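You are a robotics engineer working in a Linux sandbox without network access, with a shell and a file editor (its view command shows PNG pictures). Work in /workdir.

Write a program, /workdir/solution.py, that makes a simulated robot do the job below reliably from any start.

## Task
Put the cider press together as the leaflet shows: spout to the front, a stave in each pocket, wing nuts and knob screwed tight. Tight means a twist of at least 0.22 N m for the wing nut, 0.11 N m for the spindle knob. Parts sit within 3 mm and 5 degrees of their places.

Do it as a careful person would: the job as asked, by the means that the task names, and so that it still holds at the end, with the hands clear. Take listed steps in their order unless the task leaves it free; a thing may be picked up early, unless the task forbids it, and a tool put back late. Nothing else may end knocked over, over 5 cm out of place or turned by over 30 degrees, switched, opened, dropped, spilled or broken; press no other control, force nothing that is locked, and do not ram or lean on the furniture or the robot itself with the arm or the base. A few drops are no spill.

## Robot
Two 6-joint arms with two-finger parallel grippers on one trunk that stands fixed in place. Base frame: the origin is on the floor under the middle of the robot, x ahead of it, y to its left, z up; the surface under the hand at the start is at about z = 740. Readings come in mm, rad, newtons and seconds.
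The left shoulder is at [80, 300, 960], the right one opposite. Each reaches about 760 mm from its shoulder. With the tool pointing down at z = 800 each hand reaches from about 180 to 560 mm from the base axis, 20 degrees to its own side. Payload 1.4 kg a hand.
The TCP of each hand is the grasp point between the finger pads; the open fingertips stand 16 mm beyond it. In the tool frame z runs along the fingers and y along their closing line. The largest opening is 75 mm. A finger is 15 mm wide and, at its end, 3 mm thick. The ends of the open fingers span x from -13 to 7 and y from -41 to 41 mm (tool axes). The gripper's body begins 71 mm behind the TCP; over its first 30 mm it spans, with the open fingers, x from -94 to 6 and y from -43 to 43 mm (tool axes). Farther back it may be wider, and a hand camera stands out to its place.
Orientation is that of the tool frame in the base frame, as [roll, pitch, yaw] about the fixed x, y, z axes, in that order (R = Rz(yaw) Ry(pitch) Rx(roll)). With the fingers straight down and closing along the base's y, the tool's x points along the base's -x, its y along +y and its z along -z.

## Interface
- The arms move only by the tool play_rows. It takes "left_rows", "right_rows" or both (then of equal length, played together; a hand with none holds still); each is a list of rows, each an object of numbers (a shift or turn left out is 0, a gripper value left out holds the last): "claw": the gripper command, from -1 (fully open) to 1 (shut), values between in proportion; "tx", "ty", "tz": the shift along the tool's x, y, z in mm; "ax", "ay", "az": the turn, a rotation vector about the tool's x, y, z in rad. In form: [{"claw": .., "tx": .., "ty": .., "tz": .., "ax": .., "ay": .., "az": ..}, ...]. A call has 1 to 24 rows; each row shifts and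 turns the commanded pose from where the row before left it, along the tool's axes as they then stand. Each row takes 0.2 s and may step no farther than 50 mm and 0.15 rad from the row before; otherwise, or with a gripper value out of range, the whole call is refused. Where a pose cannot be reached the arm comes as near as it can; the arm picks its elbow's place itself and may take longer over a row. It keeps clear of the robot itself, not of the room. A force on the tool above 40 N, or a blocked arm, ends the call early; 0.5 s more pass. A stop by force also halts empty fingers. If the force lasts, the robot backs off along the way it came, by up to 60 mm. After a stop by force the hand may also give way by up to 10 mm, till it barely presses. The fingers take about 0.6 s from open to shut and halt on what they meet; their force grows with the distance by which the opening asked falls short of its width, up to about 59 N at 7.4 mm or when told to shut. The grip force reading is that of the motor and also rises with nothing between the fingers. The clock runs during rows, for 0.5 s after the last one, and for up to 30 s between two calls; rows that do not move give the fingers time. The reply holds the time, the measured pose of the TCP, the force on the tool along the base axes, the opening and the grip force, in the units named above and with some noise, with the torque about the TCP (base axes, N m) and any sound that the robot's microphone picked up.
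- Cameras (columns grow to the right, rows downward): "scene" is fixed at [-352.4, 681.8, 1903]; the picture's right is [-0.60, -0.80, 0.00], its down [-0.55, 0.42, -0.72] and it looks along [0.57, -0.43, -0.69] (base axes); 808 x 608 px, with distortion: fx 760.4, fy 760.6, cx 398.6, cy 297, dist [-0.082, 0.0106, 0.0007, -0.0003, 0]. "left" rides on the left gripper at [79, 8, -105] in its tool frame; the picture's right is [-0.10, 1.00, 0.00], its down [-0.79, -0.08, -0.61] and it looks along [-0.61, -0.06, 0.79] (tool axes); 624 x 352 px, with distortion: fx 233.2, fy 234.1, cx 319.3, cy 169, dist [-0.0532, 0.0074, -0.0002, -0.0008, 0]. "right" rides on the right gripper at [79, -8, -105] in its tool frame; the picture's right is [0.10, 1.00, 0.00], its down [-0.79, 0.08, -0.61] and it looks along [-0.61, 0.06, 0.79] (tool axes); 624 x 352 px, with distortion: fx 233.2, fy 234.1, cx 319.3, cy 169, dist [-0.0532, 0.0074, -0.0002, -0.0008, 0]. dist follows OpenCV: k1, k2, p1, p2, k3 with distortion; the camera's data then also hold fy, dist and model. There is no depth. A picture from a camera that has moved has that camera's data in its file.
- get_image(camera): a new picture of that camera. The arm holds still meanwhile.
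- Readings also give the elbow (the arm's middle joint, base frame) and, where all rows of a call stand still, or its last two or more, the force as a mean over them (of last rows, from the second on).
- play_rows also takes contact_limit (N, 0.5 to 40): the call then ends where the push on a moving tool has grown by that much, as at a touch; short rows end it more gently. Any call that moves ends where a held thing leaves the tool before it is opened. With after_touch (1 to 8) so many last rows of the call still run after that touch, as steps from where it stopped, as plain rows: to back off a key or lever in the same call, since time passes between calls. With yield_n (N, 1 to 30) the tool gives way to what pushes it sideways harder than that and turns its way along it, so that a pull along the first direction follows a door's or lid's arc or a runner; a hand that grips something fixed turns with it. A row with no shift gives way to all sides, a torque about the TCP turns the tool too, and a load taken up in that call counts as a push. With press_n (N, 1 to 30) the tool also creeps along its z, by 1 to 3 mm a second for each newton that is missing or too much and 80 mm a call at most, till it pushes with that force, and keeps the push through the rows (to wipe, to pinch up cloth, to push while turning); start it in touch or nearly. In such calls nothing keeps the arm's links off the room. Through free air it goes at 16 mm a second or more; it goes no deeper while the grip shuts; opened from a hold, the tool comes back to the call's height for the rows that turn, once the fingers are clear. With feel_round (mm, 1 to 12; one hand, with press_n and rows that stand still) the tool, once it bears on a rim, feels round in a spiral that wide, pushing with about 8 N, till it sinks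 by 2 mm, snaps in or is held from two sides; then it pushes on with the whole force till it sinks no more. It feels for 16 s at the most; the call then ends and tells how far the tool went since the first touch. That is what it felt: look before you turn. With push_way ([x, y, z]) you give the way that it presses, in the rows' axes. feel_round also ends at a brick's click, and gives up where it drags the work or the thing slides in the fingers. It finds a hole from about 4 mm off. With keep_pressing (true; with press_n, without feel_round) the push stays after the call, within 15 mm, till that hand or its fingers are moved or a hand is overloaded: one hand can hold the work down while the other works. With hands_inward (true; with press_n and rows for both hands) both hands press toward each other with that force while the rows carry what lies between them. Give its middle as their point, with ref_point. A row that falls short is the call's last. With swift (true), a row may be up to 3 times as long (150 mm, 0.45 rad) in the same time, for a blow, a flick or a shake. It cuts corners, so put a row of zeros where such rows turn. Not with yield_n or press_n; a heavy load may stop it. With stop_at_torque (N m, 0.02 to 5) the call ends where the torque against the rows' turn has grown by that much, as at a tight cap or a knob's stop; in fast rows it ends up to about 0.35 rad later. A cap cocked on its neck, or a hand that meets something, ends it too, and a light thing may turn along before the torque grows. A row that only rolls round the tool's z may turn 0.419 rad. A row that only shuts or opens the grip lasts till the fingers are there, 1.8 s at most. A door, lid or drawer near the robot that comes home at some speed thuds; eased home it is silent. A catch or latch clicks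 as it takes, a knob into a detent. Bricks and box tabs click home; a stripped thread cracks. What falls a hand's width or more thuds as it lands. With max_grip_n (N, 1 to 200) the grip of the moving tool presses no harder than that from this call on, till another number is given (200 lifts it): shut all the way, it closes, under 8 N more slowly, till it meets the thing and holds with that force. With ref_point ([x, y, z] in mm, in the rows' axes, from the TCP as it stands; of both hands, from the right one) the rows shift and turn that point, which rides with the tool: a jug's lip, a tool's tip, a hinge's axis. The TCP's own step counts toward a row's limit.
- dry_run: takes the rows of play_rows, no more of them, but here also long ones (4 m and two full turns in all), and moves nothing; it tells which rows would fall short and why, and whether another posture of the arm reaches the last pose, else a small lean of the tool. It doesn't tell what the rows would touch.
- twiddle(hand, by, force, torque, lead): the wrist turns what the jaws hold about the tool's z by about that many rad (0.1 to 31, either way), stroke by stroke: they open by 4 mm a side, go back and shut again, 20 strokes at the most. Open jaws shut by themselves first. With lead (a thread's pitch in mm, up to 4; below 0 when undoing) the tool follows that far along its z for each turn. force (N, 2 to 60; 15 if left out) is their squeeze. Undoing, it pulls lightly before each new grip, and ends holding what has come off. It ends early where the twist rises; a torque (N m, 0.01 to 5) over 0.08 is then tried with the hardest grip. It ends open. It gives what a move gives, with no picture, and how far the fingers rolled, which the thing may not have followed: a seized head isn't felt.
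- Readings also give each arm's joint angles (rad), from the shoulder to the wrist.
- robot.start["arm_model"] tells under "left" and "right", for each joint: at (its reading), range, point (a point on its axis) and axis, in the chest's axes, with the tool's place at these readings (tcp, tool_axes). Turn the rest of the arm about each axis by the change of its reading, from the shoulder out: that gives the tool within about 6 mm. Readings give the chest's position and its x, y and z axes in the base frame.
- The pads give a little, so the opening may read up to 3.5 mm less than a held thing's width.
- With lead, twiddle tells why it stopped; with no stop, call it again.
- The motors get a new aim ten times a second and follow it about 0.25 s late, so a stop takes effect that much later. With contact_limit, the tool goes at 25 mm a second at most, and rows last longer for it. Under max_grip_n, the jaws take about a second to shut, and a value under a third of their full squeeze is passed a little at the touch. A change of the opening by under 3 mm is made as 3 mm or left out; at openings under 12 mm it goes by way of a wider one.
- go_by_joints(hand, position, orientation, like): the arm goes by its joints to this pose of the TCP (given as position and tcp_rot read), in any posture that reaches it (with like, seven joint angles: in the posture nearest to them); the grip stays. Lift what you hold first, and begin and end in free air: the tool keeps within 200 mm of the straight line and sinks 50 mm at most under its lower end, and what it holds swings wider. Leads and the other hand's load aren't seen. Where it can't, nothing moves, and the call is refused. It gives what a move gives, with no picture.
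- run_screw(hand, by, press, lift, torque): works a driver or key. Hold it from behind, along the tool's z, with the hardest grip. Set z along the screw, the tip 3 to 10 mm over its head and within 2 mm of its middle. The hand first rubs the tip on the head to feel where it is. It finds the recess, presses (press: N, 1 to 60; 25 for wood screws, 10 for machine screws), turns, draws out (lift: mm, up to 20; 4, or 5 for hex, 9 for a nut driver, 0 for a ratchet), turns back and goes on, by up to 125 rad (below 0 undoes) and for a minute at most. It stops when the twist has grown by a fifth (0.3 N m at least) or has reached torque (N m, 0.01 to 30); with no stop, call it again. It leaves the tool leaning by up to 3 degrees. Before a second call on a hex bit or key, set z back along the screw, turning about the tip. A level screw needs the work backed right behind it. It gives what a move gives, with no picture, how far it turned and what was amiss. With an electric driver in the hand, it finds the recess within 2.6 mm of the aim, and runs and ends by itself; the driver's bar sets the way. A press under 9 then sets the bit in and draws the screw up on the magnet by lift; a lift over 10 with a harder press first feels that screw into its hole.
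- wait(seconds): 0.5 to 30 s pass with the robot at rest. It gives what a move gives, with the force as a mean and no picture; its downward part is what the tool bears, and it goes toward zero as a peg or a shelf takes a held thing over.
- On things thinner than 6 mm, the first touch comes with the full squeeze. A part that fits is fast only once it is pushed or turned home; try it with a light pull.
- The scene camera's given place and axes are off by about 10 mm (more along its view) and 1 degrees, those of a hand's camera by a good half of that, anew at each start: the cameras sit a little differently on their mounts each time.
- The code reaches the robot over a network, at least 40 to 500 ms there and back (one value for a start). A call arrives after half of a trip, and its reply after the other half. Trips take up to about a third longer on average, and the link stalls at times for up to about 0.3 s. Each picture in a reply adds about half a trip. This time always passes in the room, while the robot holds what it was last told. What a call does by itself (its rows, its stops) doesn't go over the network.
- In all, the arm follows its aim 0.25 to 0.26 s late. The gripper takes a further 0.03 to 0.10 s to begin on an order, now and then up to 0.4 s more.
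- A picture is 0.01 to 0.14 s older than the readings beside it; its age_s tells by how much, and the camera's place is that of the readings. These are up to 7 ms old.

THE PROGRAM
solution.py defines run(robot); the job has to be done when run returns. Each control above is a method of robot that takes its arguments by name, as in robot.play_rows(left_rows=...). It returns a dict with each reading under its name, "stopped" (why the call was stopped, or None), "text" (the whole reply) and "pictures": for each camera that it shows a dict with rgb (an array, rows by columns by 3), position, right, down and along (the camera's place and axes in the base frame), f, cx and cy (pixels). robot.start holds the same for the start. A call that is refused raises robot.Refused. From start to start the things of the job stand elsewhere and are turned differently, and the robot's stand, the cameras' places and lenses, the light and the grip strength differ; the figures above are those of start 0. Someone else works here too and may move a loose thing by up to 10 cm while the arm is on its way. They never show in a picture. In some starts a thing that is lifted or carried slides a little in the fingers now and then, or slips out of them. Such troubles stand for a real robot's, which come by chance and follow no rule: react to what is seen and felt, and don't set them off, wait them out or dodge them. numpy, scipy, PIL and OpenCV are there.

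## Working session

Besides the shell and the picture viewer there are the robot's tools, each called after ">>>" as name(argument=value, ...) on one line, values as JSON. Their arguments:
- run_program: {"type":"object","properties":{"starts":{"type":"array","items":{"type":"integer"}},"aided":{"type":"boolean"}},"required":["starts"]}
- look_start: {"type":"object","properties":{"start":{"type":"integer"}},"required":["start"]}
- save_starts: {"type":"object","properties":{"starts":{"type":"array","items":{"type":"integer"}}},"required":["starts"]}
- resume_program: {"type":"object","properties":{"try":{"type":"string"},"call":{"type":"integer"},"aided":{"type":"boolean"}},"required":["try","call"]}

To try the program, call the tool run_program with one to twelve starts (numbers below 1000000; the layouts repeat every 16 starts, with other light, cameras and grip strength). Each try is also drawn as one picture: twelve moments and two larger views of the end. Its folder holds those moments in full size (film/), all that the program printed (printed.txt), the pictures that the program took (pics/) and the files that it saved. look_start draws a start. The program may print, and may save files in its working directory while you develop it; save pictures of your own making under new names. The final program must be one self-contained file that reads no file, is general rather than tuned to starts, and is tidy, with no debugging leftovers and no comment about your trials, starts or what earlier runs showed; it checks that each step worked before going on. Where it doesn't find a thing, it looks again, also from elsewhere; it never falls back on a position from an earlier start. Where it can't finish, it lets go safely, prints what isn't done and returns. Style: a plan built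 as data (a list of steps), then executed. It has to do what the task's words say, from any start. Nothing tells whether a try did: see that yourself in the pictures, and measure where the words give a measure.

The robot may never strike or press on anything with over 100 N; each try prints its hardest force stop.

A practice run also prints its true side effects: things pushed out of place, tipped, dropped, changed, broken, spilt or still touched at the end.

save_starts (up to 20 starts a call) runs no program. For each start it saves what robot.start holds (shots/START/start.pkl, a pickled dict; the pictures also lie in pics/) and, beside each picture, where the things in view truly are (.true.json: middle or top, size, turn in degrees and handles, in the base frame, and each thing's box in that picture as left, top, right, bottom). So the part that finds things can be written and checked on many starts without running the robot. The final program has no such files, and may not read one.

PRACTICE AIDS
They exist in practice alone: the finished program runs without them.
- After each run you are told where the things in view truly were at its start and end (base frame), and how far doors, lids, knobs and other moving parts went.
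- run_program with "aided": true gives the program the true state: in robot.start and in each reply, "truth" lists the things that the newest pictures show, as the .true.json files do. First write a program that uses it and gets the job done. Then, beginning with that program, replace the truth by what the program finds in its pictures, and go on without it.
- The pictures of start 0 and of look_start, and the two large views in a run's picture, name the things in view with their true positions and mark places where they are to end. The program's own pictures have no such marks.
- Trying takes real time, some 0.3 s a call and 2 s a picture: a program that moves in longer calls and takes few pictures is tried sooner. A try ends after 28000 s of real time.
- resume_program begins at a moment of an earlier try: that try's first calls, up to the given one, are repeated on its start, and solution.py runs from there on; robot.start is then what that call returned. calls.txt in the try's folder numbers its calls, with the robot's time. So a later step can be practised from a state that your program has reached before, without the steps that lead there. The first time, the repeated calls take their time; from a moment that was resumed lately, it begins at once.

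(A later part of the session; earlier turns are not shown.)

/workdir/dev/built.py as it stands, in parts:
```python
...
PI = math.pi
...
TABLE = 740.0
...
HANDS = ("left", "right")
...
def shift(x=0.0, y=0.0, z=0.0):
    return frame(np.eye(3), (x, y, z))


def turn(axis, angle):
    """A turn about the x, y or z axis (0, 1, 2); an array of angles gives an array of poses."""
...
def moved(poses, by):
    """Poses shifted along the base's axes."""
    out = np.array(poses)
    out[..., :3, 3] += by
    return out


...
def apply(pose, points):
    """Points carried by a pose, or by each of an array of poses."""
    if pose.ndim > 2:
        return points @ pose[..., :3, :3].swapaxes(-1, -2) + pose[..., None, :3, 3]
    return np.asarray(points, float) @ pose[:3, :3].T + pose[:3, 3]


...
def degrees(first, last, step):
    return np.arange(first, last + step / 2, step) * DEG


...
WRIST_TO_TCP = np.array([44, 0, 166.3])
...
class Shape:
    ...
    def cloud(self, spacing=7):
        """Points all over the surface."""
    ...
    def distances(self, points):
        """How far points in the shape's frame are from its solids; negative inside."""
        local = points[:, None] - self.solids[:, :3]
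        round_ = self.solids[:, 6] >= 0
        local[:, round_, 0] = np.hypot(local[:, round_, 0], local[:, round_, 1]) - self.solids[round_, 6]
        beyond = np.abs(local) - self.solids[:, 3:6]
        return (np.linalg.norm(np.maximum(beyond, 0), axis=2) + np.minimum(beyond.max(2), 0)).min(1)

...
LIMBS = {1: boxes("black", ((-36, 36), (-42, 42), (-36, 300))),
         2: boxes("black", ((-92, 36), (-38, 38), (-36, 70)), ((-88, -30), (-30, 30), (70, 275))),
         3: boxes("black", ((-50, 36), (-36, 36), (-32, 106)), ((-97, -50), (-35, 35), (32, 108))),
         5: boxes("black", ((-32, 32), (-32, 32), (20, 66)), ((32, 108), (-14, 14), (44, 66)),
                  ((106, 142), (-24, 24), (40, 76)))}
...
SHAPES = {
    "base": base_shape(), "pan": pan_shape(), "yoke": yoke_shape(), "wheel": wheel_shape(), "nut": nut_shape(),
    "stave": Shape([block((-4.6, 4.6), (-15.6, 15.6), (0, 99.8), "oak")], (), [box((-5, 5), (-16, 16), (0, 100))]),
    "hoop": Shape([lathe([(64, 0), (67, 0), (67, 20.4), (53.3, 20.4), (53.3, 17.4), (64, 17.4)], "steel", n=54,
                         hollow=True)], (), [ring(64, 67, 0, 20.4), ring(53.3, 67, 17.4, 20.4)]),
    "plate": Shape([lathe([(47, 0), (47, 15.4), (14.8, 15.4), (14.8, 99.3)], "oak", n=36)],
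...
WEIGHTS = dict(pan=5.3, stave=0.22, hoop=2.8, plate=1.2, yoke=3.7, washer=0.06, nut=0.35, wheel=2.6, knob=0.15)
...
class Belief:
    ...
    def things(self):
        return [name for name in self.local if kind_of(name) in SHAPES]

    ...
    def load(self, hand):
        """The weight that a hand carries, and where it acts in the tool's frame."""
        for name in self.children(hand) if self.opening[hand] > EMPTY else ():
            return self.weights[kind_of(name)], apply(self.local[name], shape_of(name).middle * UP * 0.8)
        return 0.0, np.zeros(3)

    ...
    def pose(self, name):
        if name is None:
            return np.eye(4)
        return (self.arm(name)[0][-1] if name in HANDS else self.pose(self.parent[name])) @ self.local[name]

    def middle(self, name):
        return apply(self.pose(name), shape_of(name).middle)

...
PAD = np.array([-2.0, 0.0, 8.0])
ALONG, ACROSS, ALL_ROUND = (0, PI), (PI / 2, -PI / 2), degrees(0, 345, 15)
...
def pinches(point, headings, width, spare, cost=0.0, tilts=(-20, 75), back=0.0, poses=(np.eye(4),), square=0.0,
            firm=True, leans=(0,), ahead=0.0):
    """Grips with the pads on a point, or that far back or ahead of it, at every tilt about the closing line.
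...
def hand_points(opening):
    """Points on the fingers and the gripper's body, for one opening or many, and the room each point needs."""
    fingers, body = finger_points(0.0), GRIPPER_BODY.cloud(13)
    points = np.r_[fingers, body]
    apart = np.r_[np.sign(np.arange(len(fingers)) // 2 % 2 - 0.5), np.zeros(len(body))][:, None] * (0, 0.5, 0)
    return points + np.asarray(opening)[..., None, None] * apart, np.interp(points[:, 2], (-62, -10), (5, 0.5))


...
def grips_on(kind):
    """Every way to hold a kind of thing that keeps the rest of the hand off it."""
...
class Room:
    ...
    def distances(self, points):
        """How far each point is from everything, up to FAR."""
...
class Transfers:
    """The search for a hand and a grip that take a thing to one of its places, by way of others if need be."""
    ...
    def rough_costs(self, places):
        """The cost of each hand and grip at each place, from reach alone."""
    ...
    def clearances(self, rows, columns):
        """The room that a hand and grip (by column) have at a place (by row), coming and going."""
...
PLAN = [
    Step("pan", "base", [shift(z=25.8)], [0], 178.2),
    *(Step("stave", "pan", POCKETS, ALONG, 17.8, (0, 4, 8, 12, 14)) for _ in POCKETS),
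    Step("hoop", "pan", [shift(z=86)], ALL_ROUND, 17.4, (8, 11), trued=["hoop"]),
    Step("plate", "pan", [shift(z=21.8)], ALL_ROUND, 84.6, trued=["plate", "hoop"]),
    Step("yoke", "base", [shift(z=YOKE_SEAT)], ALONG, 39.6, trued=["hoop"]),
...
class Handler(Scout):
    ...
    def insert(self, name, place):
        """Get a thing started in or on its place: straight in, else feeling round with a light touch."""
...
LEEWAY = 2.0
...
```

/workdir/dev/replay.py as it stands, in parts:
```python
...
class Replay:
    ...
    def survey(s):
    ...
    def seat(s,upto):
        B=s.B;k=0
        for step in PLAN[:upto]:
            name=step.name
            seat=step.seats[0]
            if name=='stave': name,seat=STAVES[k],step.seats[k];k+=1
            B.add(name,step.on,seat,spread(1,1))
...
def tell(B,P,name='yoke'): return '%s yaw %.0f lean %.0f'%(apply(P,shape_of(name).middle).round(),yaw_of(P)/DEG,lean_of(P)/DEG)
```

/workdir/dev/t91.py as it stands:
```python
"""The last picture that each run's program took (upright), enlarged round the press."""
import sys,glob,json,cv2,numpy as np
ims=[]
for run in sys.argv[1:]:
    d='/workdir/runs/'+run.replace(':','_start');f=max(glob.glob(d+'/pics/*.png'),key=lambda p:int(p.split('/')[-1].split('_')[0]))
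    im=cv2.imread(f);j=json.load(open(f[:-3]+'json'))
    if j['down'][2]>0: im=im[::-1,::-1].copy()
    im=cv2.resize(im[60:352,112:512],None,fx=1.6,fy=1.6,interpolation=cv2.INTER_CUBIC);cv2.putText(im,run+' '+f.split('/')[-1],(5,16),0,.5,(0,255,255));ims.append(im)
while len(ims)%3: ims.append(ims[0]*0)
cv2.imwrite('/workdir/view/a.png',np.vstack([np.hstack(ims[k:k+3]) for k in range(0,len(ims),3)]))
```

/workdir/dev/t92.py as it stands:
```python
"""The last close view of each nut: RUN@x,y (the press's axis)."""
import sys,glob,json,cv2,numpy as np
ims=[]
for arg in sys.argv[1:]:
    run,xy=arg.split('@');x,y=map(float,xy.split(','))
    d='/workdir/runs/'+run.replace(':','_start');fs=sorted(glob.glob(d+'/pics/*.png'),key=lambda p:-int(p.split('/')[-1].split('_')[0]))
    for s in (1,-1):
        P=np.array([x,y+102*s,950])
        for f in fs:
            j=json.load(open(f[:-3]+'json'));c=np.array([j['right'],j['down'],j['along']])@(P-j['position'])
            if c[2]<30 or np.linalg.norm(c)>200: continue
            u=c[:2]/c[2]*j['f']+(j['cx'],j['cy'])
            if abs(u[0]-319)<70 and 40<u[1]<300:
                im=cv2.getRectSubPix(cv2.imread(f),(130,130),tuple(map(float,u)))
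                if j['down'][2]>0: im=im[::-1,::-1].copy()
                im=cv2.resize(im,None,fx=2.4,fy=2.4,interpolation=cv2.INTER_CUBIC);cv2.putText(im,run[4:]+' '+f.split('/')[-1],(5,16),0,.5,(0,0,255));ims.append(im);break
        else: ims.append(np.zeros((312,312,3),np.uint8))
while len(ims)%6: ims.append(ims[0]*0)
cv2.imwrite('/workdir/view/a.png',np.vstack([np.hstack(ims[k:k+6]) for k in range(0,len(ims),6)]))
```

```bash
cd /workdir; grep -n "def yoke_shape" -A14 src/e_parts.py; cat > dev/t100.py <<'E'
import sys,time;sys.path.insert(0,'/workdir/dev')
from replay import *
R=Replay('059:177');R.survey();B=R.B;job=R.job
R.seat(12)
print([s.name for s in PLAN[:13]]);print('table',B.table,'base',B.pose('base')[:3,3])
print('yoke',tell(B,B.pose('yoke')));print(B.pose('yoke').round(2))
print({n:(B.parent[n],B.middle(n).round()) for n in B.things() if B.parent[n] is None})
pickle.dump((B.local,B.parent),open('/tmp/b177.pkl','wb'))
B.local['yoke']=moved(B.local['yoke'],np.array([763,2,757.])-B.middle('yoke'))
B.local['yoke'][2,3]=TABLE+17
print('yoke',tell(B,B.pose('yoke')))
t=time.time()
T=Transfers(B,'yoke',[],leeway=LEEWAY);c=T.rough_costs(T.places)[0];ok=np.flatnonzero(np.isfinite(c));print(len(c),'reach',len(ok))
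if len(ok):
    cl=T.clearances(np.zeros(len(ok),int),ok)
    for k,x in sorted(zip(ok,cl),key=lambda a:-a[1])[:14]:
        g=T.grips[k%len(T.grips)];P=B.pose('yoke')@g.pose;print(HANDS[k//len(T.grips)],'clear %.1f cost %.1f w %.1f'%(x,c[k],g.width),g.firm,apply(g.pose,PAD).round(),P[:3,3].round(),P[:3,2].round(2))
print('lift',T.places[0].rise,time.time()-t)
E
ulimit -v 2500000; OMP_NUM_THREADS=1 timeout 200 python dev/t100.py
```

```text
35:def yoke_shape():
36-    pieces = [block((-16.8, 16.8), (-122, 122), (18.1, 43.6), "oak"),
37-              prism(polygon(6, 13.4, PI / 6), 43.6, 52, "brass"),
38-              lathe([(7.2, 0), (7.2, 77), (11, 77), (11, 79.5), (3.7, 79.5), (3.7, SPINDLE_TOP)], "steel", n=16),
39-              block((-4.8, 4.8), (-4.8, 4.8), (79.5, 93.2), "steel")]
40-    marks = [mark for y in (-POST_Y, POST_Y) for z in (18.1, 43.6) for mark in circle(5.5, shift(0, y, z), 14)]
41-    return Shape(pieces, marks, [box((-17, 17), (-122, 122), (18, 44)), ring(0, 14.5, 44, 52), ring(0, 7.2, 0, 77),
42-                                 ring(0, 11, 77, 79.5), ring(0, 5, 79, SPINDLE_TOP)])
43-
44-
45-def wheel_shape():
46-    pieces = [lathe([(48 + 5.75 * math.cos(a), 5.5 + 5.75 * math.sin(a)) for a in degrees(0, 330, 30)], "green",
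47-                    n=40, hollow=True), tube(5.5 * 2 ** 0.5, 11.85 * 2 ** 0.5, 0, 13, "green", turn(2, PI / 4), 4)]
48-    pieces += [block((11.85, 48), (-3.5, 3.5), (2.2, 8.5), "green", turn(2, a)) for a in degrees(0, 270, 90)]
49-    return Shape(pieces, (), [ring(42.5, 53.5, 0, 11), box((-12, 12), (-12, 12), (0, 13)),
['pan', 'stave', 'stave', 'stave', 'stave', 'stave', 'stave', 'stave', 'stave', 'stave', 'hoop', 'plate', 'yoke']
table [[ 235.5  935.5]
 [-695.1  694.9]] base [445.5  -0.1 740.1]
yoke [698.  -4. 756.] yaw -0 lean 90
[[  0.    0.    1.  647.3]
 [ -0.    1.   -0.   -4.1]
 [ -1.   -0.    0.  756.3]
 [  0.    0.    0.    1. ]]
{'leaflet': (None, array([ 814., -347.,  863.])), 'wheel': (None, array([ 575., -254.,  746.])), 'base': (None, array([445.,  -0., 848.])), 'rack': (None, array([339., 246., 753.])), 'yoke': (None, array([698.,  -4., 756.])), 'cradle': (None, array([582.,  -0., 754.])), 'rest': (None, array([282.,  -1., 747.])), 'nut 1': (None, array([304., 103., 750.])), 'knob': (None, array([ 573., -425.,  751.])), 'nut 2': (None, array([287., -95., 751.]))}
yoke [763.   2. 757.] yaw -0 lean 90
4132 reach 0
lift 20.0 2.3913440704345703
```

```bash
cd /workdir; cat > dev/t101.py <<'E'
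import sys,time;sys.path.insert(0,'/workdir/dev')
from replay import *
R=Replay('059:177');R.survey();B=R.B;job=R.job
R.seat(12)
P0=B.local['yoke'].copy();base=grips_on('yoke')
import built
half=turn(2,np.array(ALONG))
sets={'stub':[g for z in (4,7) for g in pinches((0,0,z),degrees(0,345,15),14.4,12,9,(100,170),3,firm=False)],
 'ends':[g for y in (-112,-100,100,112) for g in pinches((0,0,0),ALONG,25.5,14,9,(-20,70),poses=[shift(9*side,y,31)@turn(1,side*PI/2)@turn(2,PI/2) for side in (-1,1)],firm=False,leans=(0,-15,15,-30,30,-40,40))]}
def keep(grips):
    kept=[]
    for grip in grips:
        (shut, _), (wide, need) = hand_points(grip.width), hand_points(grip.opening)
        stem = LIMBS[5].cloud(13) - WRIST_TO_TCP
        checks = (grip.settled, shut, -3.5), (grip.pose, wide, need), (grip.pose, stem, 6), (grip.settled, stem, 6)
        if all((SHAPES['yoke'].distances(apply(tool, points)) > room).all() for tool, points, room in checks): kept.append(grip)
    return kept
sets={k:keep(v) for k,v in sets.items()};sets['old']=base
print({k:len(v) for k,v in sets.items()},WEIGHTS['yoke'])
for x in (720,735,750,763,780,798):
  B.local['yoke']=moved(P0,np.array([x-698,6,0.]))
  for k,gs in sets.items():
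    T=Transfers(B,'yoke',[],leeway=LEEWAY);T.grips=gs;c=T.rough_costs(T.places)[0];ok=np.flatnonzero(np.isfinite(c))
    cl=T.clearances(np.zeros(len(ok),int),ok) if len(ok) else np.zeros(0)
    print(x,k,'reach',len(ok),'clear',(cl>0).sum())
    if x==763:
      for j,v in sorted(zip(ok,cl),key=lambda a:-a[1])[:4]:
        g=gs[j%len(gs)];P=B.pose('yoke')@g.pose;print('    ',HANDS[j//len(gs)],'clear %.1f cost %.1f'%(v,c[j]),apply(g.pose,PAD).round(),P[:3,3].round(),P[:3,2].round(2))
E
ulimit -v 2500000; OMP_NUM_THREADS=1 timeout 200 python dev/t101.py
```

```text
{'stub': 232, 'ends': 728, 'old': 2066} 3.7
720 stub reach 66 clear 0
720 ends reach 26 clear 22
720 old reach 7 clear 5
735 stub reach 62 clear 0
735 ends reach 12 clear 12
735 old reach 0 clear 0
750 stub reach 51 clear 0
750 ends reach 6 clear 6
750 old reach 0 clear 0
763 stub reach 41 clear 0
     right clear -9.9 cost 13.4 [-2. -1.  5.] [710.  -1. 761.] [ 0.8  0.3 -0.6]
     right clear -9.9 cost 11.9 [-2. -1.  2.] [707.  -1. 761.] [ 0.8  0.3 -0.6]
     right clear -13.0 cost 13.0 [-1. -1.  5.] [710.  -2. 760.] [ 0.8  0.5 -0.5]
     right clear -13.0 cost 13.7 [-1. -1.  2.] [707.  -2. 760.] [ 0.8  0.5 -0.5]
763 ends reach 0 clear 0
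763 old reach 0 clear 0
780 stub reach 25 clear 0
780 ends reach 0 clear 0
780 old reach 0 clear 0
798 stub reach 3 clear 0
798 ends reach 0 clear 0
798 old reach 0 clear 0
```

```bash
cd /workdir; sed -n 1,99p src/o_handle.py; sed -n 133,215p src/o_handle.py; sed -n 1,94p src/q_job.py
```

```text
# ---------------------------------------------------------------- taking and putting

# Where a held thing may wait beside or above the height from which it comes down.
STANDOFFS = np.array([(r * math.cos(a), r * math.sin(a), z) for z in (16, 8, 0)
                      for r, a in ((0, 0), *((20, a) for a in degrees(0, 330, 30)))])
# How a thing may have been nudged where it lies, and how it may have slid between the pads, a little or far.
NUDGED = spread((9, 9, 1), (1, 1, 9))
SLID, SLID_FAR = spread((5, 0.3, 5), (1.5, 9, 1.5)), spread((15, 1, 15), (8, 25, 8))


def mating_points(name):
    """Where a thing first meets its place."""
    height = {"pan": 12.0, "yoke": 18.0}.get(kind_of(name))
    return np.array([(0, y, height) for y in (-POST_Y, POST_Y)] if height else [(0, 0, 0.0)])


def points_round(pose, name):
    """Points that an onlooker should see of a thing at a pose and of what it goes onto or into."""
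    around = [(r * math.cos(a), r * math.sin(a), z) for r, z in ((20, 4), (20, -9)) for a in degrees(0, 300, 60)]
    body = shape_of(name).cloud()
    mating = (mating_points(name)[:, None] + around).reshape(-1, 3)
    return apply(pose, np.r_[mating, body[::len(body) // 16 + 1] * 1.05])


def give_of(name):
    """How much more than usual a thing creeps between the pads, by its weight."""
    return 0.3 + WEIGHTS[kind_of(name)] / 4


class Handler(Scout):
    """Arms that take things and put them in their places."""

    def __init__(self, robot):
        super().__init__(robot)
        self.grips, self.misses = {}, collections.Counter()

    def play(self, hand, aims, opening=None, **options):
        done = super().play(hand, aims, opening, **options)
        for name in self.belief.children(hand):
            if self.belief.opening[hand] < EMPTY:
                self.belief.hang(name, None)
                self.belief.lose(name)
                raise Mishap(f"the {name} has slipped out of the fingers")
        return done

    def sight(self, name, hand, first):
        """See a thing with a hand's camera; at the first sight it, or its holder, may have been nudged."""
        belief = self.belief
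        loose = belief.parent[name] if belief.parent[name] in CONTENTS else name
        belief.loosen(name, spread(0.5, 0.5))
        view = self.look(hand, skip=[loose, *belief.children(loose)])
        seen = view.match(loose, slack=belief.own_axes(loose, NUDGED, shift(*belief.middle(loose))) if first else None)
        if not (seen if loose == name else view.match(name, slack=PERCHED)):
            self.misses[name] += 1
            raise Mishap(f"the {name} is not where it was")
        self.misses[name] = 0

    def fetch(self, name, hand, grip):
        """Take a thing, lift it clear, and see how it sits in the fingers."""
        self.grasp(name, hand, grip)
        belief, grip, rise = self.belief, self.grips[hand], lift_for(self.belief, name)
        belief.hang(name, hand)
        belief.local[name] = belief.local[name] @ grip.pose @ inv(grip.settled)
        belief.loosen(name, spread((0.6, 3, 0.6), (3, 1.5 * give_of(name), 3)), belief.pose(hand) @ shift(*PAD))
        into, askew = adjoint(grip.settled @ shift(*PAD)), grip.square or 50
        between_pads = spread((50, 0.3 if grip.square else 0.6, 50), (askew, 50, askew))
        belief.pin(name, hand, inv(grip.settled), into @ between_pads @ into.T)
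        self.steer(hand, moved(belief.pose(hand), rise * UP), 8)
        self.see_hold(name, hand)

    def grasp(self, name, hand, grip, without=()):
        """Take hold of a thing, checking by eye where it lies and by the opening that it is held."""
        belief = self.belief

        def tool(far=0.0):
            pose = belief.pose(name) @ grip.pose
            return moved(pose, far * way_out(pose))

        planned = tool()
        self.make_way(hand, [planned, tool(BACK_OFF)], grip.opening)
        self.travel(hand, belief.joints_to_read(hand, tool(BACK_OFF)), grip.opening)
        for far in (22, 0):
            self.sight(name, hand, far > 0)
            if grip.dip:
                grip = min(table_grips(kind_of(name), belief.pose(name)), default=grip,
                           key=lambda other: gap(planned, belief.pose(name) @ other.pose)[1])
            if np.greater(gap(planned, tool()), (10, 0.2)).any():
                raise Mishap(f"the {name} has moved")
            if Room(belief, hand, [name, *without], False).clearance(tool()[None], grip.opening)[0] < -3.5:
                raise Mishap(f"the hand has no room at the {name}")
            if not self.steer(hand, tool(far), 12) or not far and not self.home_in(hand, tool()):
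                raise Mishap(f"the hand is held back on its way to the {name}")
        if grip.dip:
            self.steer(hand, moved(tool(), -grip.dip * UP), 2, push=-UP)
        width = self.shut(hand)
        self.grips[hand] = grip._replace(width=width)
        if not max(grip.width - 4, EMPTY) < width < grip.width + (1.5 if grip.firm else 6):
            raise Mishap(f"the fingers closed to {width} mm on the {name}")


    def tool_for(self, name, place, height=0.0):
        """The tool's pose with which the held thing is that far above its place."""
        return moved(self.belief.pose(place.parent) @ place.pose @ inv(self.belief.local[name]), height * UP)

    def off(self, name, place):
        """How a thing is off its place, in the axes of that place."""
        return six_of(inv(self.belief.pose(place.parent) @ place.pose) @ self.belief.pose(name))

    def put(self, name, place):
        """Carry a held thing to a place, bring it down there and let go of it."""
        belief, hand = self.belief, self.belief.parent[name]
        self.grips[hand] = self.grips[hand]._replace(settled=inv(belief.local[name]))
        width = self.grips[hand].width
        self.make_way(hand, [self.tool_for(name, place, height) for height in (0, place.rise)], width)
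        tools = np.array([moved(self.tool_for(name, place, place.rise), way) for way in STANDOFFS])
        joints = belief.joints_to_read(hand, tools)
        worth = np.minimum(Room(belief, hand).clearance(tools, width, held_points(belief, hand)), 12)
        worth += 300 * np.minimum(joint_room(joints) - LEAST_ROOM, 0)
        worth += STANDOFFS[:, 2] / 8 - np.hypot(*STANDOFFS.T[:2]) / 6
        self.travel(hand, joints[worth.argmax()])
        self.check_hold(name, hand)
        if place.twist:
            self.start_thread(name, place)
        elif place.final:
            self.insert(name, place)
            self.lower(name, place)
            self.check_hold(name, OTHER[hand], place.parent, odds=9)
            if length(self.off(name, place)[:2]) > 7:
                raise Mishap(f"the {name} is beside its place")
        else:
            self.steer(hand, self.tool_for(name, place, 5), 14, push=NO_PUSH)
        if place.final and name in CENTRED:
            place = place._replace(pose=on_axis(belief, place.pose))
            self.home_in(hand, self.tool_for(name, place, self.off(name, place)[2] + 1), 0.8, LEVEL)
        if not place.drop:
            self.steer(hand, self.tool_for(name, place, -1), 4, push=-belief.load(hand)[0] * UP)
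        self.let_go(name, place)

    def align(self, name, place, height, attempt):
        """Bring a thing to a height above its place, by the hand's own camera and by the other's.

        After a failed attempt the other camera looks from elsewhere, and a slide in the fingers is sooner believed.
        """
        belief, hand = self.belief, self.belief.parent[name]
        self.steer(hand, self.tool_for(name, place, height + 3))
        self.check_hold(name, hand, place.parent)
        seated = belief.joints_to_read(hand, self.tool_for(name, place))
        low = arm_shapes(belief.links_at(hand, seated), FULL_OPENING / 2)
        for unlike in (hand, OTHER[hand])[::-1 if attempt % 2 else 1]:
            sight = belief.pose(name)[:3, 3] - belief.pose(unlike + " camera")[:3, 3]
            if not self.take_post(OTHER[hand], points_round(belief.pose(name), name), sight, low, unlike == hand):
                break
            if self.check_hold(name, OTHER[hand], place.parent, odds=4 if attempt else 9):
                break
        self.steer(hand, self.tool_for(name, place, height))
        self.home_in(hand, self.tool_for(name, place, height), ways=(1, 1, 0.3))

    def insert(self, name, place):
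        """Get a thing started in or on its place: straight in, else feeling round with a light touch."""
        hand, entry = self.belief.parent[name], place.rise - HOVER
        for attempt in range(4):
            self.align(name, place, entry + 3, attempt)
            self.steer(hand, self.tool_for(name, place, entry - 6), 1.5, push=NO_PUSH)
            for radius in (2.5, 4.5):
                if self.off(name, place)[2] < entry - 3:
                    return
                self.feel_round(name, place, entry - 1, radius)
            if self.off(name, place)[2] < entry - 3:
                return
            self.steer(hand, self.tool_for(name, place, place.rise), push=NO_PUSH)
        raise Mishap(f"the {name} does not go in")

    def lower(self, name, place):
        """Take a started thing down in stages, working it free where it catches; the last bit it may slide alone."""
        hand, radii, goal = self.belief.parent[name], [2, 3, 4, 5, 3, 5], np.inf
        while goal and (height := self.off(name, place)[2]) > 3:
            goal = height - 35 if height > 45 else height - 14 if height > 17 else 0
            self.steer(hand, self.tool_for(name, place, goal), 8 if height > 45 else 3, push=NO_PUSH)
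            while (height := self.off(name, place)[2]) > goal + (6.5 if name in CENTRED else 3):
                if not radii:
                    if height < min(place.rise - HOVER - 6, 15):
                        return
# ---------------------------------------------------------------- the job

ATTEMPTS = 10
EASY = 7.0
# How far apart the spare places are in each wider search, and the cost up to which that search is not needed.
SPARE_ROUNDS = ((100, 14), (55, 45))
# How much less room than usual will do when nothing else does.
LEEWAY = 2.0
# How a seated part may have moved within its play.
JOGGED = spread((1.5, 1.5, 0.2), (0.3, 0.3, 2))


def seat_under(belief, name, step, seats, above=2.5):
    """The seat on which a thing sits, no more than so far above it, or None.

    Down at that height and that near, it can only be in its pocket or on its posts.
    """
    pose, height = inv(belief.pose(step.on)) @ belief.pose(name), shape_of(name).middle[2]
    for seat in seats:
        off = inv(seat) @ pose
        askew = min(abs(wrap(yaw_of(off) - yaw)) for yaw in step.yaws)
        if length(off[:2, 3]) < 8 and -4 < off[2, 3] < above and lean_of(off) < 5 * DEG + 1 / height and askew < 0.3:
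            return seat
    return None


def middle_of_play(belief, name):
    """Where a seated part had best be: on the press's axis, and the wheel square on its spindle."""
    pose = belief.local[name]
    return on_axis(belief, pose) if name in CENTRED else pose @ turn(2, -wrap(yaw_of(pose), PI / 2))


def strays(belief, name):
    """How far a seated part is from that, as a share of what is safe."""
    pose = belief.local[name]
    if name in CENTRED:
        return max(length(pose[:2, 3]), length((belief.local["pan"] @ pose)[:2, 3])) / CENTRED[name]
    return abs(wrap(yaw_of(pose), PI / 2)) / (2.8 * DEG)


class Job(Fitter):
    """The steps of the plan, each tried again after a mishap."""

    def __init__(self, robot):
        super().__init__(robot)
        self.seated, self.free_seats, self.started, self.failed, self.at_work = [], {}, [], [], None

    def say(self, text):
        print(f"{self.reply['time_s']:.0f} s: {text}")

    def do(self, step):
        """Carry out one step.  A step that tightens takes up a screw that an earlier one has started."""
        self.failed, self.at_work = [], None
        if step.torque and self.started:
            name, seat = self.started.pop()
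            self.seated.remove(name)
            self.free_seats[step.name].append(seat)
        for _ in range(ATTEMPTS):
            try:
                if self.at_work:
                    self.recover(self.at_work)
                self.fit(step)
                break
            except (Mishap, self.robot.Refused) as mishap:
                self.say(mishap)
        else:
            raise Mishap(f"the {step.name} is not in its place")
        for name in step.trued:
            self.true_up(name)

    def choose(self, step):
        """The thing for a step: the one at work, else the nearest of its kind that stands and is easily taken there."""
        belief = self.belief
        names = [name for name in PARTS if kind_of(name) == step.name and name not in self.seated]
        for name in (step.on, *names):
            if name not in belief.local:
                holders = [holder for holder, held in CONTENTS.items() if name in held and holder not in belief.local]
                self.find(holders[0] if holders else name)
        names.sort(key=lambda name: belief.pose(name)[0, 3])
        upright = [name for name in names if lean_of(belief.pose(name)) < 0.7]
        if step.name not in self.free_seats:
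            ordered = step.name == "stave"
            self.free_seats[step.name] = pocket_order(belief, names[-1], step) if ordered else list(step.seats)
        names, costs = [self.at_work] if self.at_work in names else upright or names, []
        if len(names) == 1:
            return names[0]
        while len(costs) < len(names) and min(costs, default=np.inf) > EASY:
            found = Transfers(belief, names[len(costs)], seat_places(step, self.next_seats(step))).search()
            costs.append(found.cost if found else 100)
        return names[np.argmin(costs)]

    def next_seats(self, step):
        return self.free_seats[step.name][:1 if step.name == "stave" else None]
```

>>> run_program(starts=[181,182,184])

```text
start 181: the program ran to its end; ended at 2664 s after 1316 calls; force stops 0; side effects: none; picture: runs/061_start181/film.png
truly, at the start (base frame, mm): juice pan middle [506.0, -291.0, 752.0], turned -73.0 degrees; oak stave middle [445.0, 386.0, 796.0], turned -82.0 degrees; oak stave middle [450.0, 352.0, 796.0], turned -82.0 degrees; oak stave middle [455.0, 319.0, 796.0], turned -82.0 degrees; oak stave middle [460.0, 285.0, 796.0], turned -82.0 degrees; oak stave middle [507.0, 412.0, 796.0], turned -82.0 degrees; oak stave middle [512.0, 379.0, 796.0], turned -82.0 degrees; oak stave middle [517.0, 345.0, 796.0], turned -82.0 degrees; oak stave middle [522.0, 312.0, 796.0], turned -82.0 degrees; basket hoop middle [747.0, 327.0, 750.0], turned -85.0 degrees; pressing plate middle [801.0, 493.0, 790.0], turned -81.0 degrees; press yoke middle [754.0, 185.0, 792.0], turned 176.0 degrees; post washer middle [452.0, 77.0, 755.0], turned -81.0 degrees; post washer middle [460.0, 26.0, 755.0], turned -81.0 degrees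; hand wheel middle [732.0, -147.0, 746.0], turned -62.0 degrees; wing nut middle [471.0, 197.0, 751.0], turned -88.0 degrees
truly, at the end (base frame, mm): juice pan middle [582.0, 99.0, 778.0], turned -90.0 degrees; oak stave middle [604.0, 44.0, 820.0], turned -80.0 degrees; oak stave middle [651.0, 100.0, 820.0], turned -180.0 degrees; oak stave middle [638.0, 63.0, 820.0], turned -40.0 degrees; oak stave middle [638.0, 135.0, 820.0], turned 40.0 degrees; oak stave middle [604.0, 155.0, 820.0], turned -100.0 degrees; oak stave middle [567.0, 51.0, 820.0], turned -119.0 degrees; oak stave middle [541.0, 118.0, 820.0], turned 160.0 degrees; oak stave middle [566.0, 148.0, 820.0], turned -60.0 degrees; oak stave middle [542.0, 80.0, 820.0], turned -159.0 degrees; basket hoop middle [595.0, 100.0, 862.0], turned -81.0 degrees; pressing plate middle [594.0, 99.0, 838.0], turned -76.0 degrees; press yoke middle [595.0, 101.0, 949.0], turned 90.0 degrees; post washer middle [595.0, 203.0, 943.0], turned -112.0 degrees; post washer middle [594.0, -2.0, 943.0], turned -125.0 degrees; hand wheel middle [595.0, 101.0, 984.0], turned -90.0 degrees
2658 s: the press is put together

start 182: the program ran to its end; ended at 2396 s after 1096 calls; force stops 0; side effects: none; picture: runs/061_start182/film.png
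truly, at the start (base frame, mm): juice pan middle [461.0, -327.0, 752.0], turned 0.0 degrees; oak stave middle [328.0, 405.0, 796.0], turned -81.0 degrees; oak stave middle [334.0, 372.0, 796.0], turned -81.0 degrees; oak stave middle [339.0, 338.0, 796.0], turned -81.0 degrees; oak stave middle [345.0, 305.0, 796.0], turned -81.0 degrees; oak stave middle [350.0, 271.0, 796.0], turned -81.0 degrees; oak stave middle [396.0, 399.0, 796.0], turned -81.0 degrees; oak stave middle [402.0, 366.0, 796.0], turned -81.0 degrees; oak stave middle [407.0, 332.0, 796.0], turned -81.0 degrees; oak stave middle [413.0, 298.0, 796.0], turned -81.0 degrees; basket hoop middle [540.0, 323.0, 750.0], turned -168.0 degrees; pressing plate middle [576.0, 521.0, 790.0], turned -13.0 degrees; press yoke middle [631.0, 81.0, 775.0], turned -24.0 degrees; post washer middle [347.0, 68.0, 755.0], turned -69.0 degrees; post washer middle [366.0, 20.0, 755.0], turned -69.0 degrees; hand wheel middle [617.0, -122.0, 746.0], turned -90.0 degrees
truly, at the end (base frame, mm): juice pan middle [482.0, 99.0, 778.0], turned -90.0 degrees; oak stave middle [538.0, 63.0, 820.0], turned 140.0 degrees; oak stave middle [537.0, 136.0, 820.0], turned -140.0 degrees; oak stave middle [551.0, 99.0, 820.0], turned -179.0 degrees; oak stave middle [466.0, 147.0, 820.0], turned -60.0 degrees; oak stave middle [467.0, 51.0, 820.0], turned -119.0 degrees; oak stave middle [442.0, 118.0, 820.0], turned 160.0 degrees; oak stave middle [442.0, 80.0, 820.0], turned -159.0 degrees; oak stave middle [504.0, 155.0, 820.0], turned -100.0 degrees; oak stave middle [504.0, 44.0, 820.0], turned -79.0 degrees; basket hoop middle [495.0, 99.0, 862.0], turned -153.0 degrees; pressing plate middle [495.0, 99.0, 838.0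], turned -59.0 degrees; press yoke middle [494.0, 100.0, 949.0], turned -90.0 degrees; post washer middle [495.0, 202.0, 943.0], turned -98.0 degrees; post washer middle [496.0, -2.0, 943.0], turned -65.0 degrees; hand wheel middle [494.0, 100.0, 984.0], turned -91.0 degrees
990 s: the yoke has shifted in the fingers
2391 s: the press is put together

start 184: the program ran to its end; ended at 2608 s after 1195 calls; force stops 1, the hardest at 40 N; side effects: none; picture: runs/061_start184/film.png
truly, at the start (base frame, mm): juice pan middle [410.0, -226.0, 752.0], turned -81.0 degrees; oak stave middle [333.0, 405.0, 796.0], turned -89.0 degrees; oak stave middle [334.0, 371.0, 796.0], turned -89.0 degrees; oak stave middle [334.0, 337.0, 796.0], turned -89.0 degrees; oak stave middle [335.0, 303.0, 796.0], turned -89.0 degrees; oak stave middle [335.0, 269.0, 796.0], turned -89.0 degrees; oak stave middle [400.0, 389.0, 796.0], turned -89.0 degrees; oak stave middle [400.0, 355.0, 796.0], turned -89.0 degrees; oak stave middle [401.0, 321.0, 796.0], turned -89.0 degrees; oak stave middle [401.0, 287.0, 796.0], turned -89.0 degrees; basket hoop middle [565.0, 359.0, 750.0], turned -113.0 degrees; pressing plate middle [477.0, 557.0, 790.0], turned -158.0 degrees; press yoke middle [713.0, 161.0, 791.0], turned 146.0 degrees; post washer middle [342.0, 110.0, 755.0], turned -103.0 degrees; post washer middle [330.0, 60.0, 755.0], turned -103.0 degrees; hand wheel middle [613.0, -140.0, 746.0], turned 61.0 degrees
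truly, at the end (base frame, mm): juice pan middle [483.0, 100.0, 778.0], turned -90.0 degrees; oak stave middle [538.0, 64.0, 820.0], turned 140.0 degrees; oak stave middle [505.0, 156.0, 820.0], turned 80.0 degrees; oak stave middle [538.0, 137.0, 820.0], turned -140.0 degrees; oak stave middle [551.0, 100.0, 820.0], turned -180.0 degrees; oak stave middle [467.0, 52.0, 820.0], turned -120.0 degrees; oak stave middle [505.0, 45.0, 820.0], turned -80.0 degrees; oak stave middle [466.0, 149.0, 820.0], turned -60.0 degrees; oak stave middle [442.0, 81.0, 820.0], turned -159.0 degrees; oak stave middle [441.0, 119.0, 820.0], turned -19.0 degrees; basket hoop middle [494.0, 100.0, 862.0], turned -171.0 degrees; pressing plate middle [494.0, 100.0, 838.0], turned 139.0 degrees; press yoke middle [495.0, 99.0, 949.0], turned 90.0 degrees; post washer middle [495.0, -3.0, 943.0], turned 86.0 degrees; post washer middle [495.0, 202.0, 943.0], turned -53.0 degrees; hand wheel middle [495.0, 99.0, 984.0], turned 92.0 degrees
193 s: the pan sticks 17 mm above its place
2601 s: the press is put together
```

```bash
cd /workdir; ulimit -v 2500000; export OMP_NUM_THREADS=1; timeout 100 python dev/t91.py 061:181 061:182 061:184 && cp view/a.png view/knobs.png; timeout 100 python dev/t92.py 061:181@595,100 061:182@495,100 061:184@495,100 && cp view/a.png view/nuts.png; md5sum solution.py runs/061_start18*/solution.py runs/059_start174/solution.py; grep -n "open(\|import \|truth\|pickle" solution.py | head -20
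```

```text
79a7a1448db226d570d91fef1186005e  solution.py
79a7a1448db226d570d91fef1186005e  runs/061_start181/solution.py
79a7a1448db226d570d91fef1186005e  runs/061_start182/solution.py
79a7a1448db226d570d91fef1186005e  runs/061_start184/solution.py
79a7a1448db226d570d91fef1186005e  runs/059_start174/solution.py
8:import collections
9:import functools
10:import itertools
11:import math
13:import cv2
14:import numpy as np
15:from scipy.sparse.csgraph import dijkstra
16:from scipy.spatial.transform import Rotation
```

View /workdir/view/knobs.png

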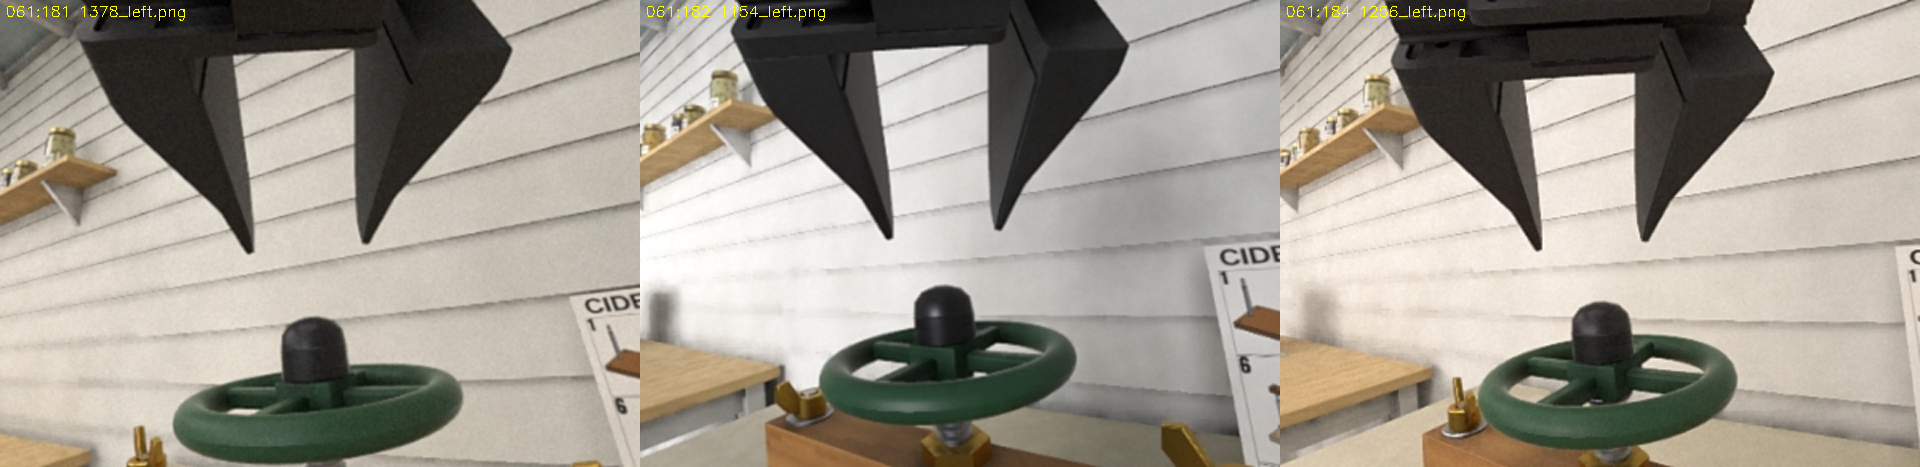

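View /workdir/view/nuts.png

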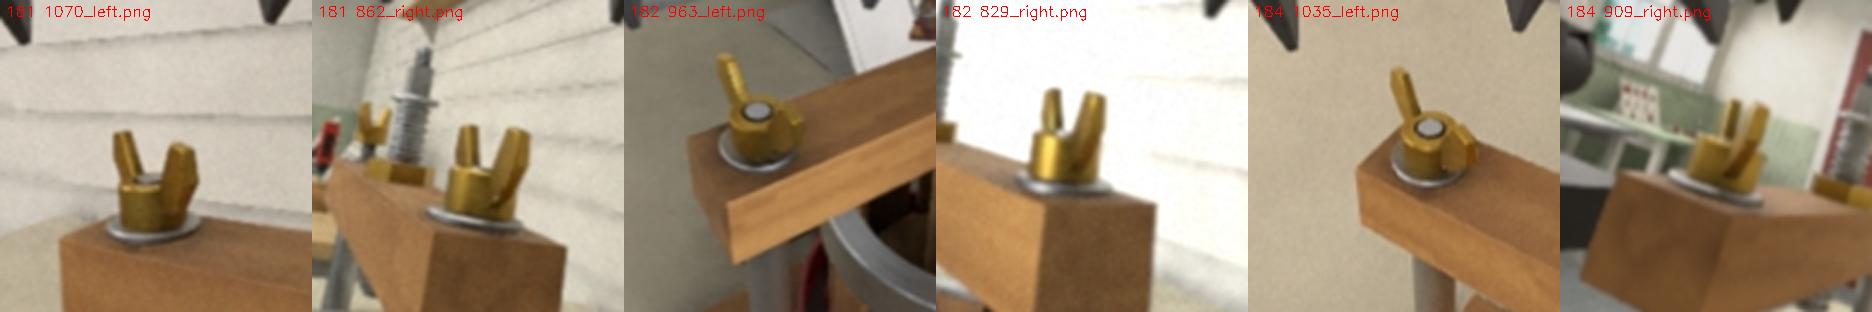

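```bash
cd /workdir; cat > /tmp/s.py <<'E'
import glob,json,cv2,numpy as np
d='runs/059_start179/pics/';out=[]
for f in sorted(glob.glob(d+'*.json'),key=lambda f:int(f.split('/')[-1].split('_')[0])):
    n=int(f.split('/')[-1].split('_')[0])
    if n<400 or 'scene' in f or 'true' in f: continue
    j=json.load(open(f));p=np.array([392,0,830.])-j['position']
    x,y,z=(p@np.array(j[k]) for k in('right','down','along'))
    if z<60: continue
    u,v=j['cx']+j['f']*x/z,j['cy']+j['f']*y/z
    if 90<u<534 and 60<v<292 and j['position'][0]<380 and j['position'][2]<1000:
        im=cv2.imread(f[:-4]+'png');r=int(min(233*95/z,150));c=cv2.getRectSubPix(im,(2*r,2*r),(u,v))
        c=cv2.resize(cv2.rotate(c,cv2.ROTATE_180) if j['down'][2]>0 else c,(400,400));cv2.putText(c,str(n),(5,20),0,.7,(0,255,255),2);out.append(c)
print(len(out));out=[out[k] for k in np.unique(np.linspace(0,len(out)-1,8).astype(int))]
while len(out)%4: out.append(out[0]*0)
cv2.imwrite('view/a.png',np.vstack([np.hstack(out[k:k+4]) for k in range(0,len(out),4)]))
E
timeout 60 python /tmp/s.py
```

```text
7
```

View /workdir/view/a.png

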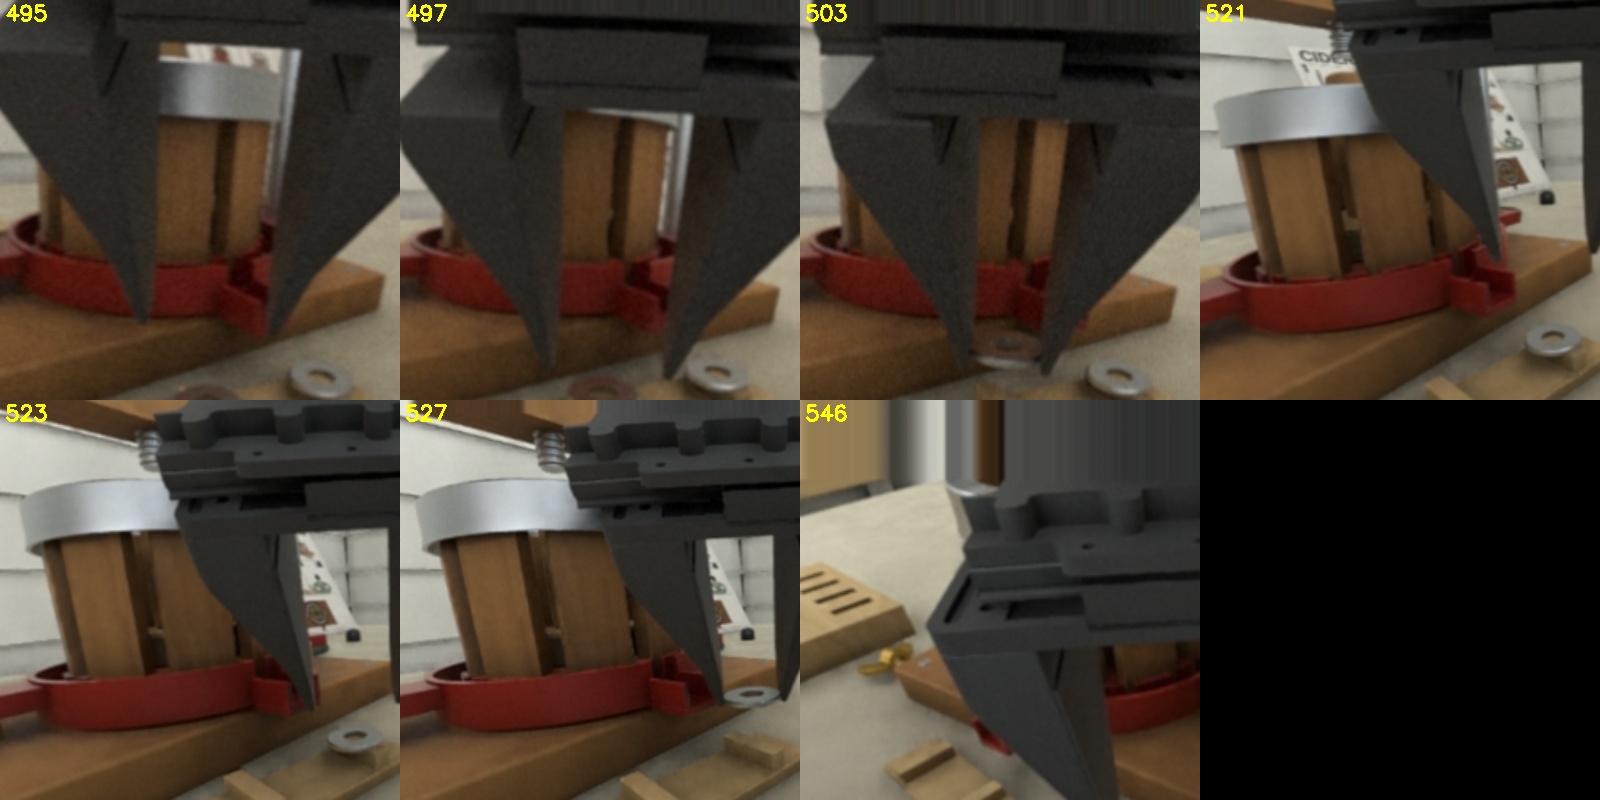

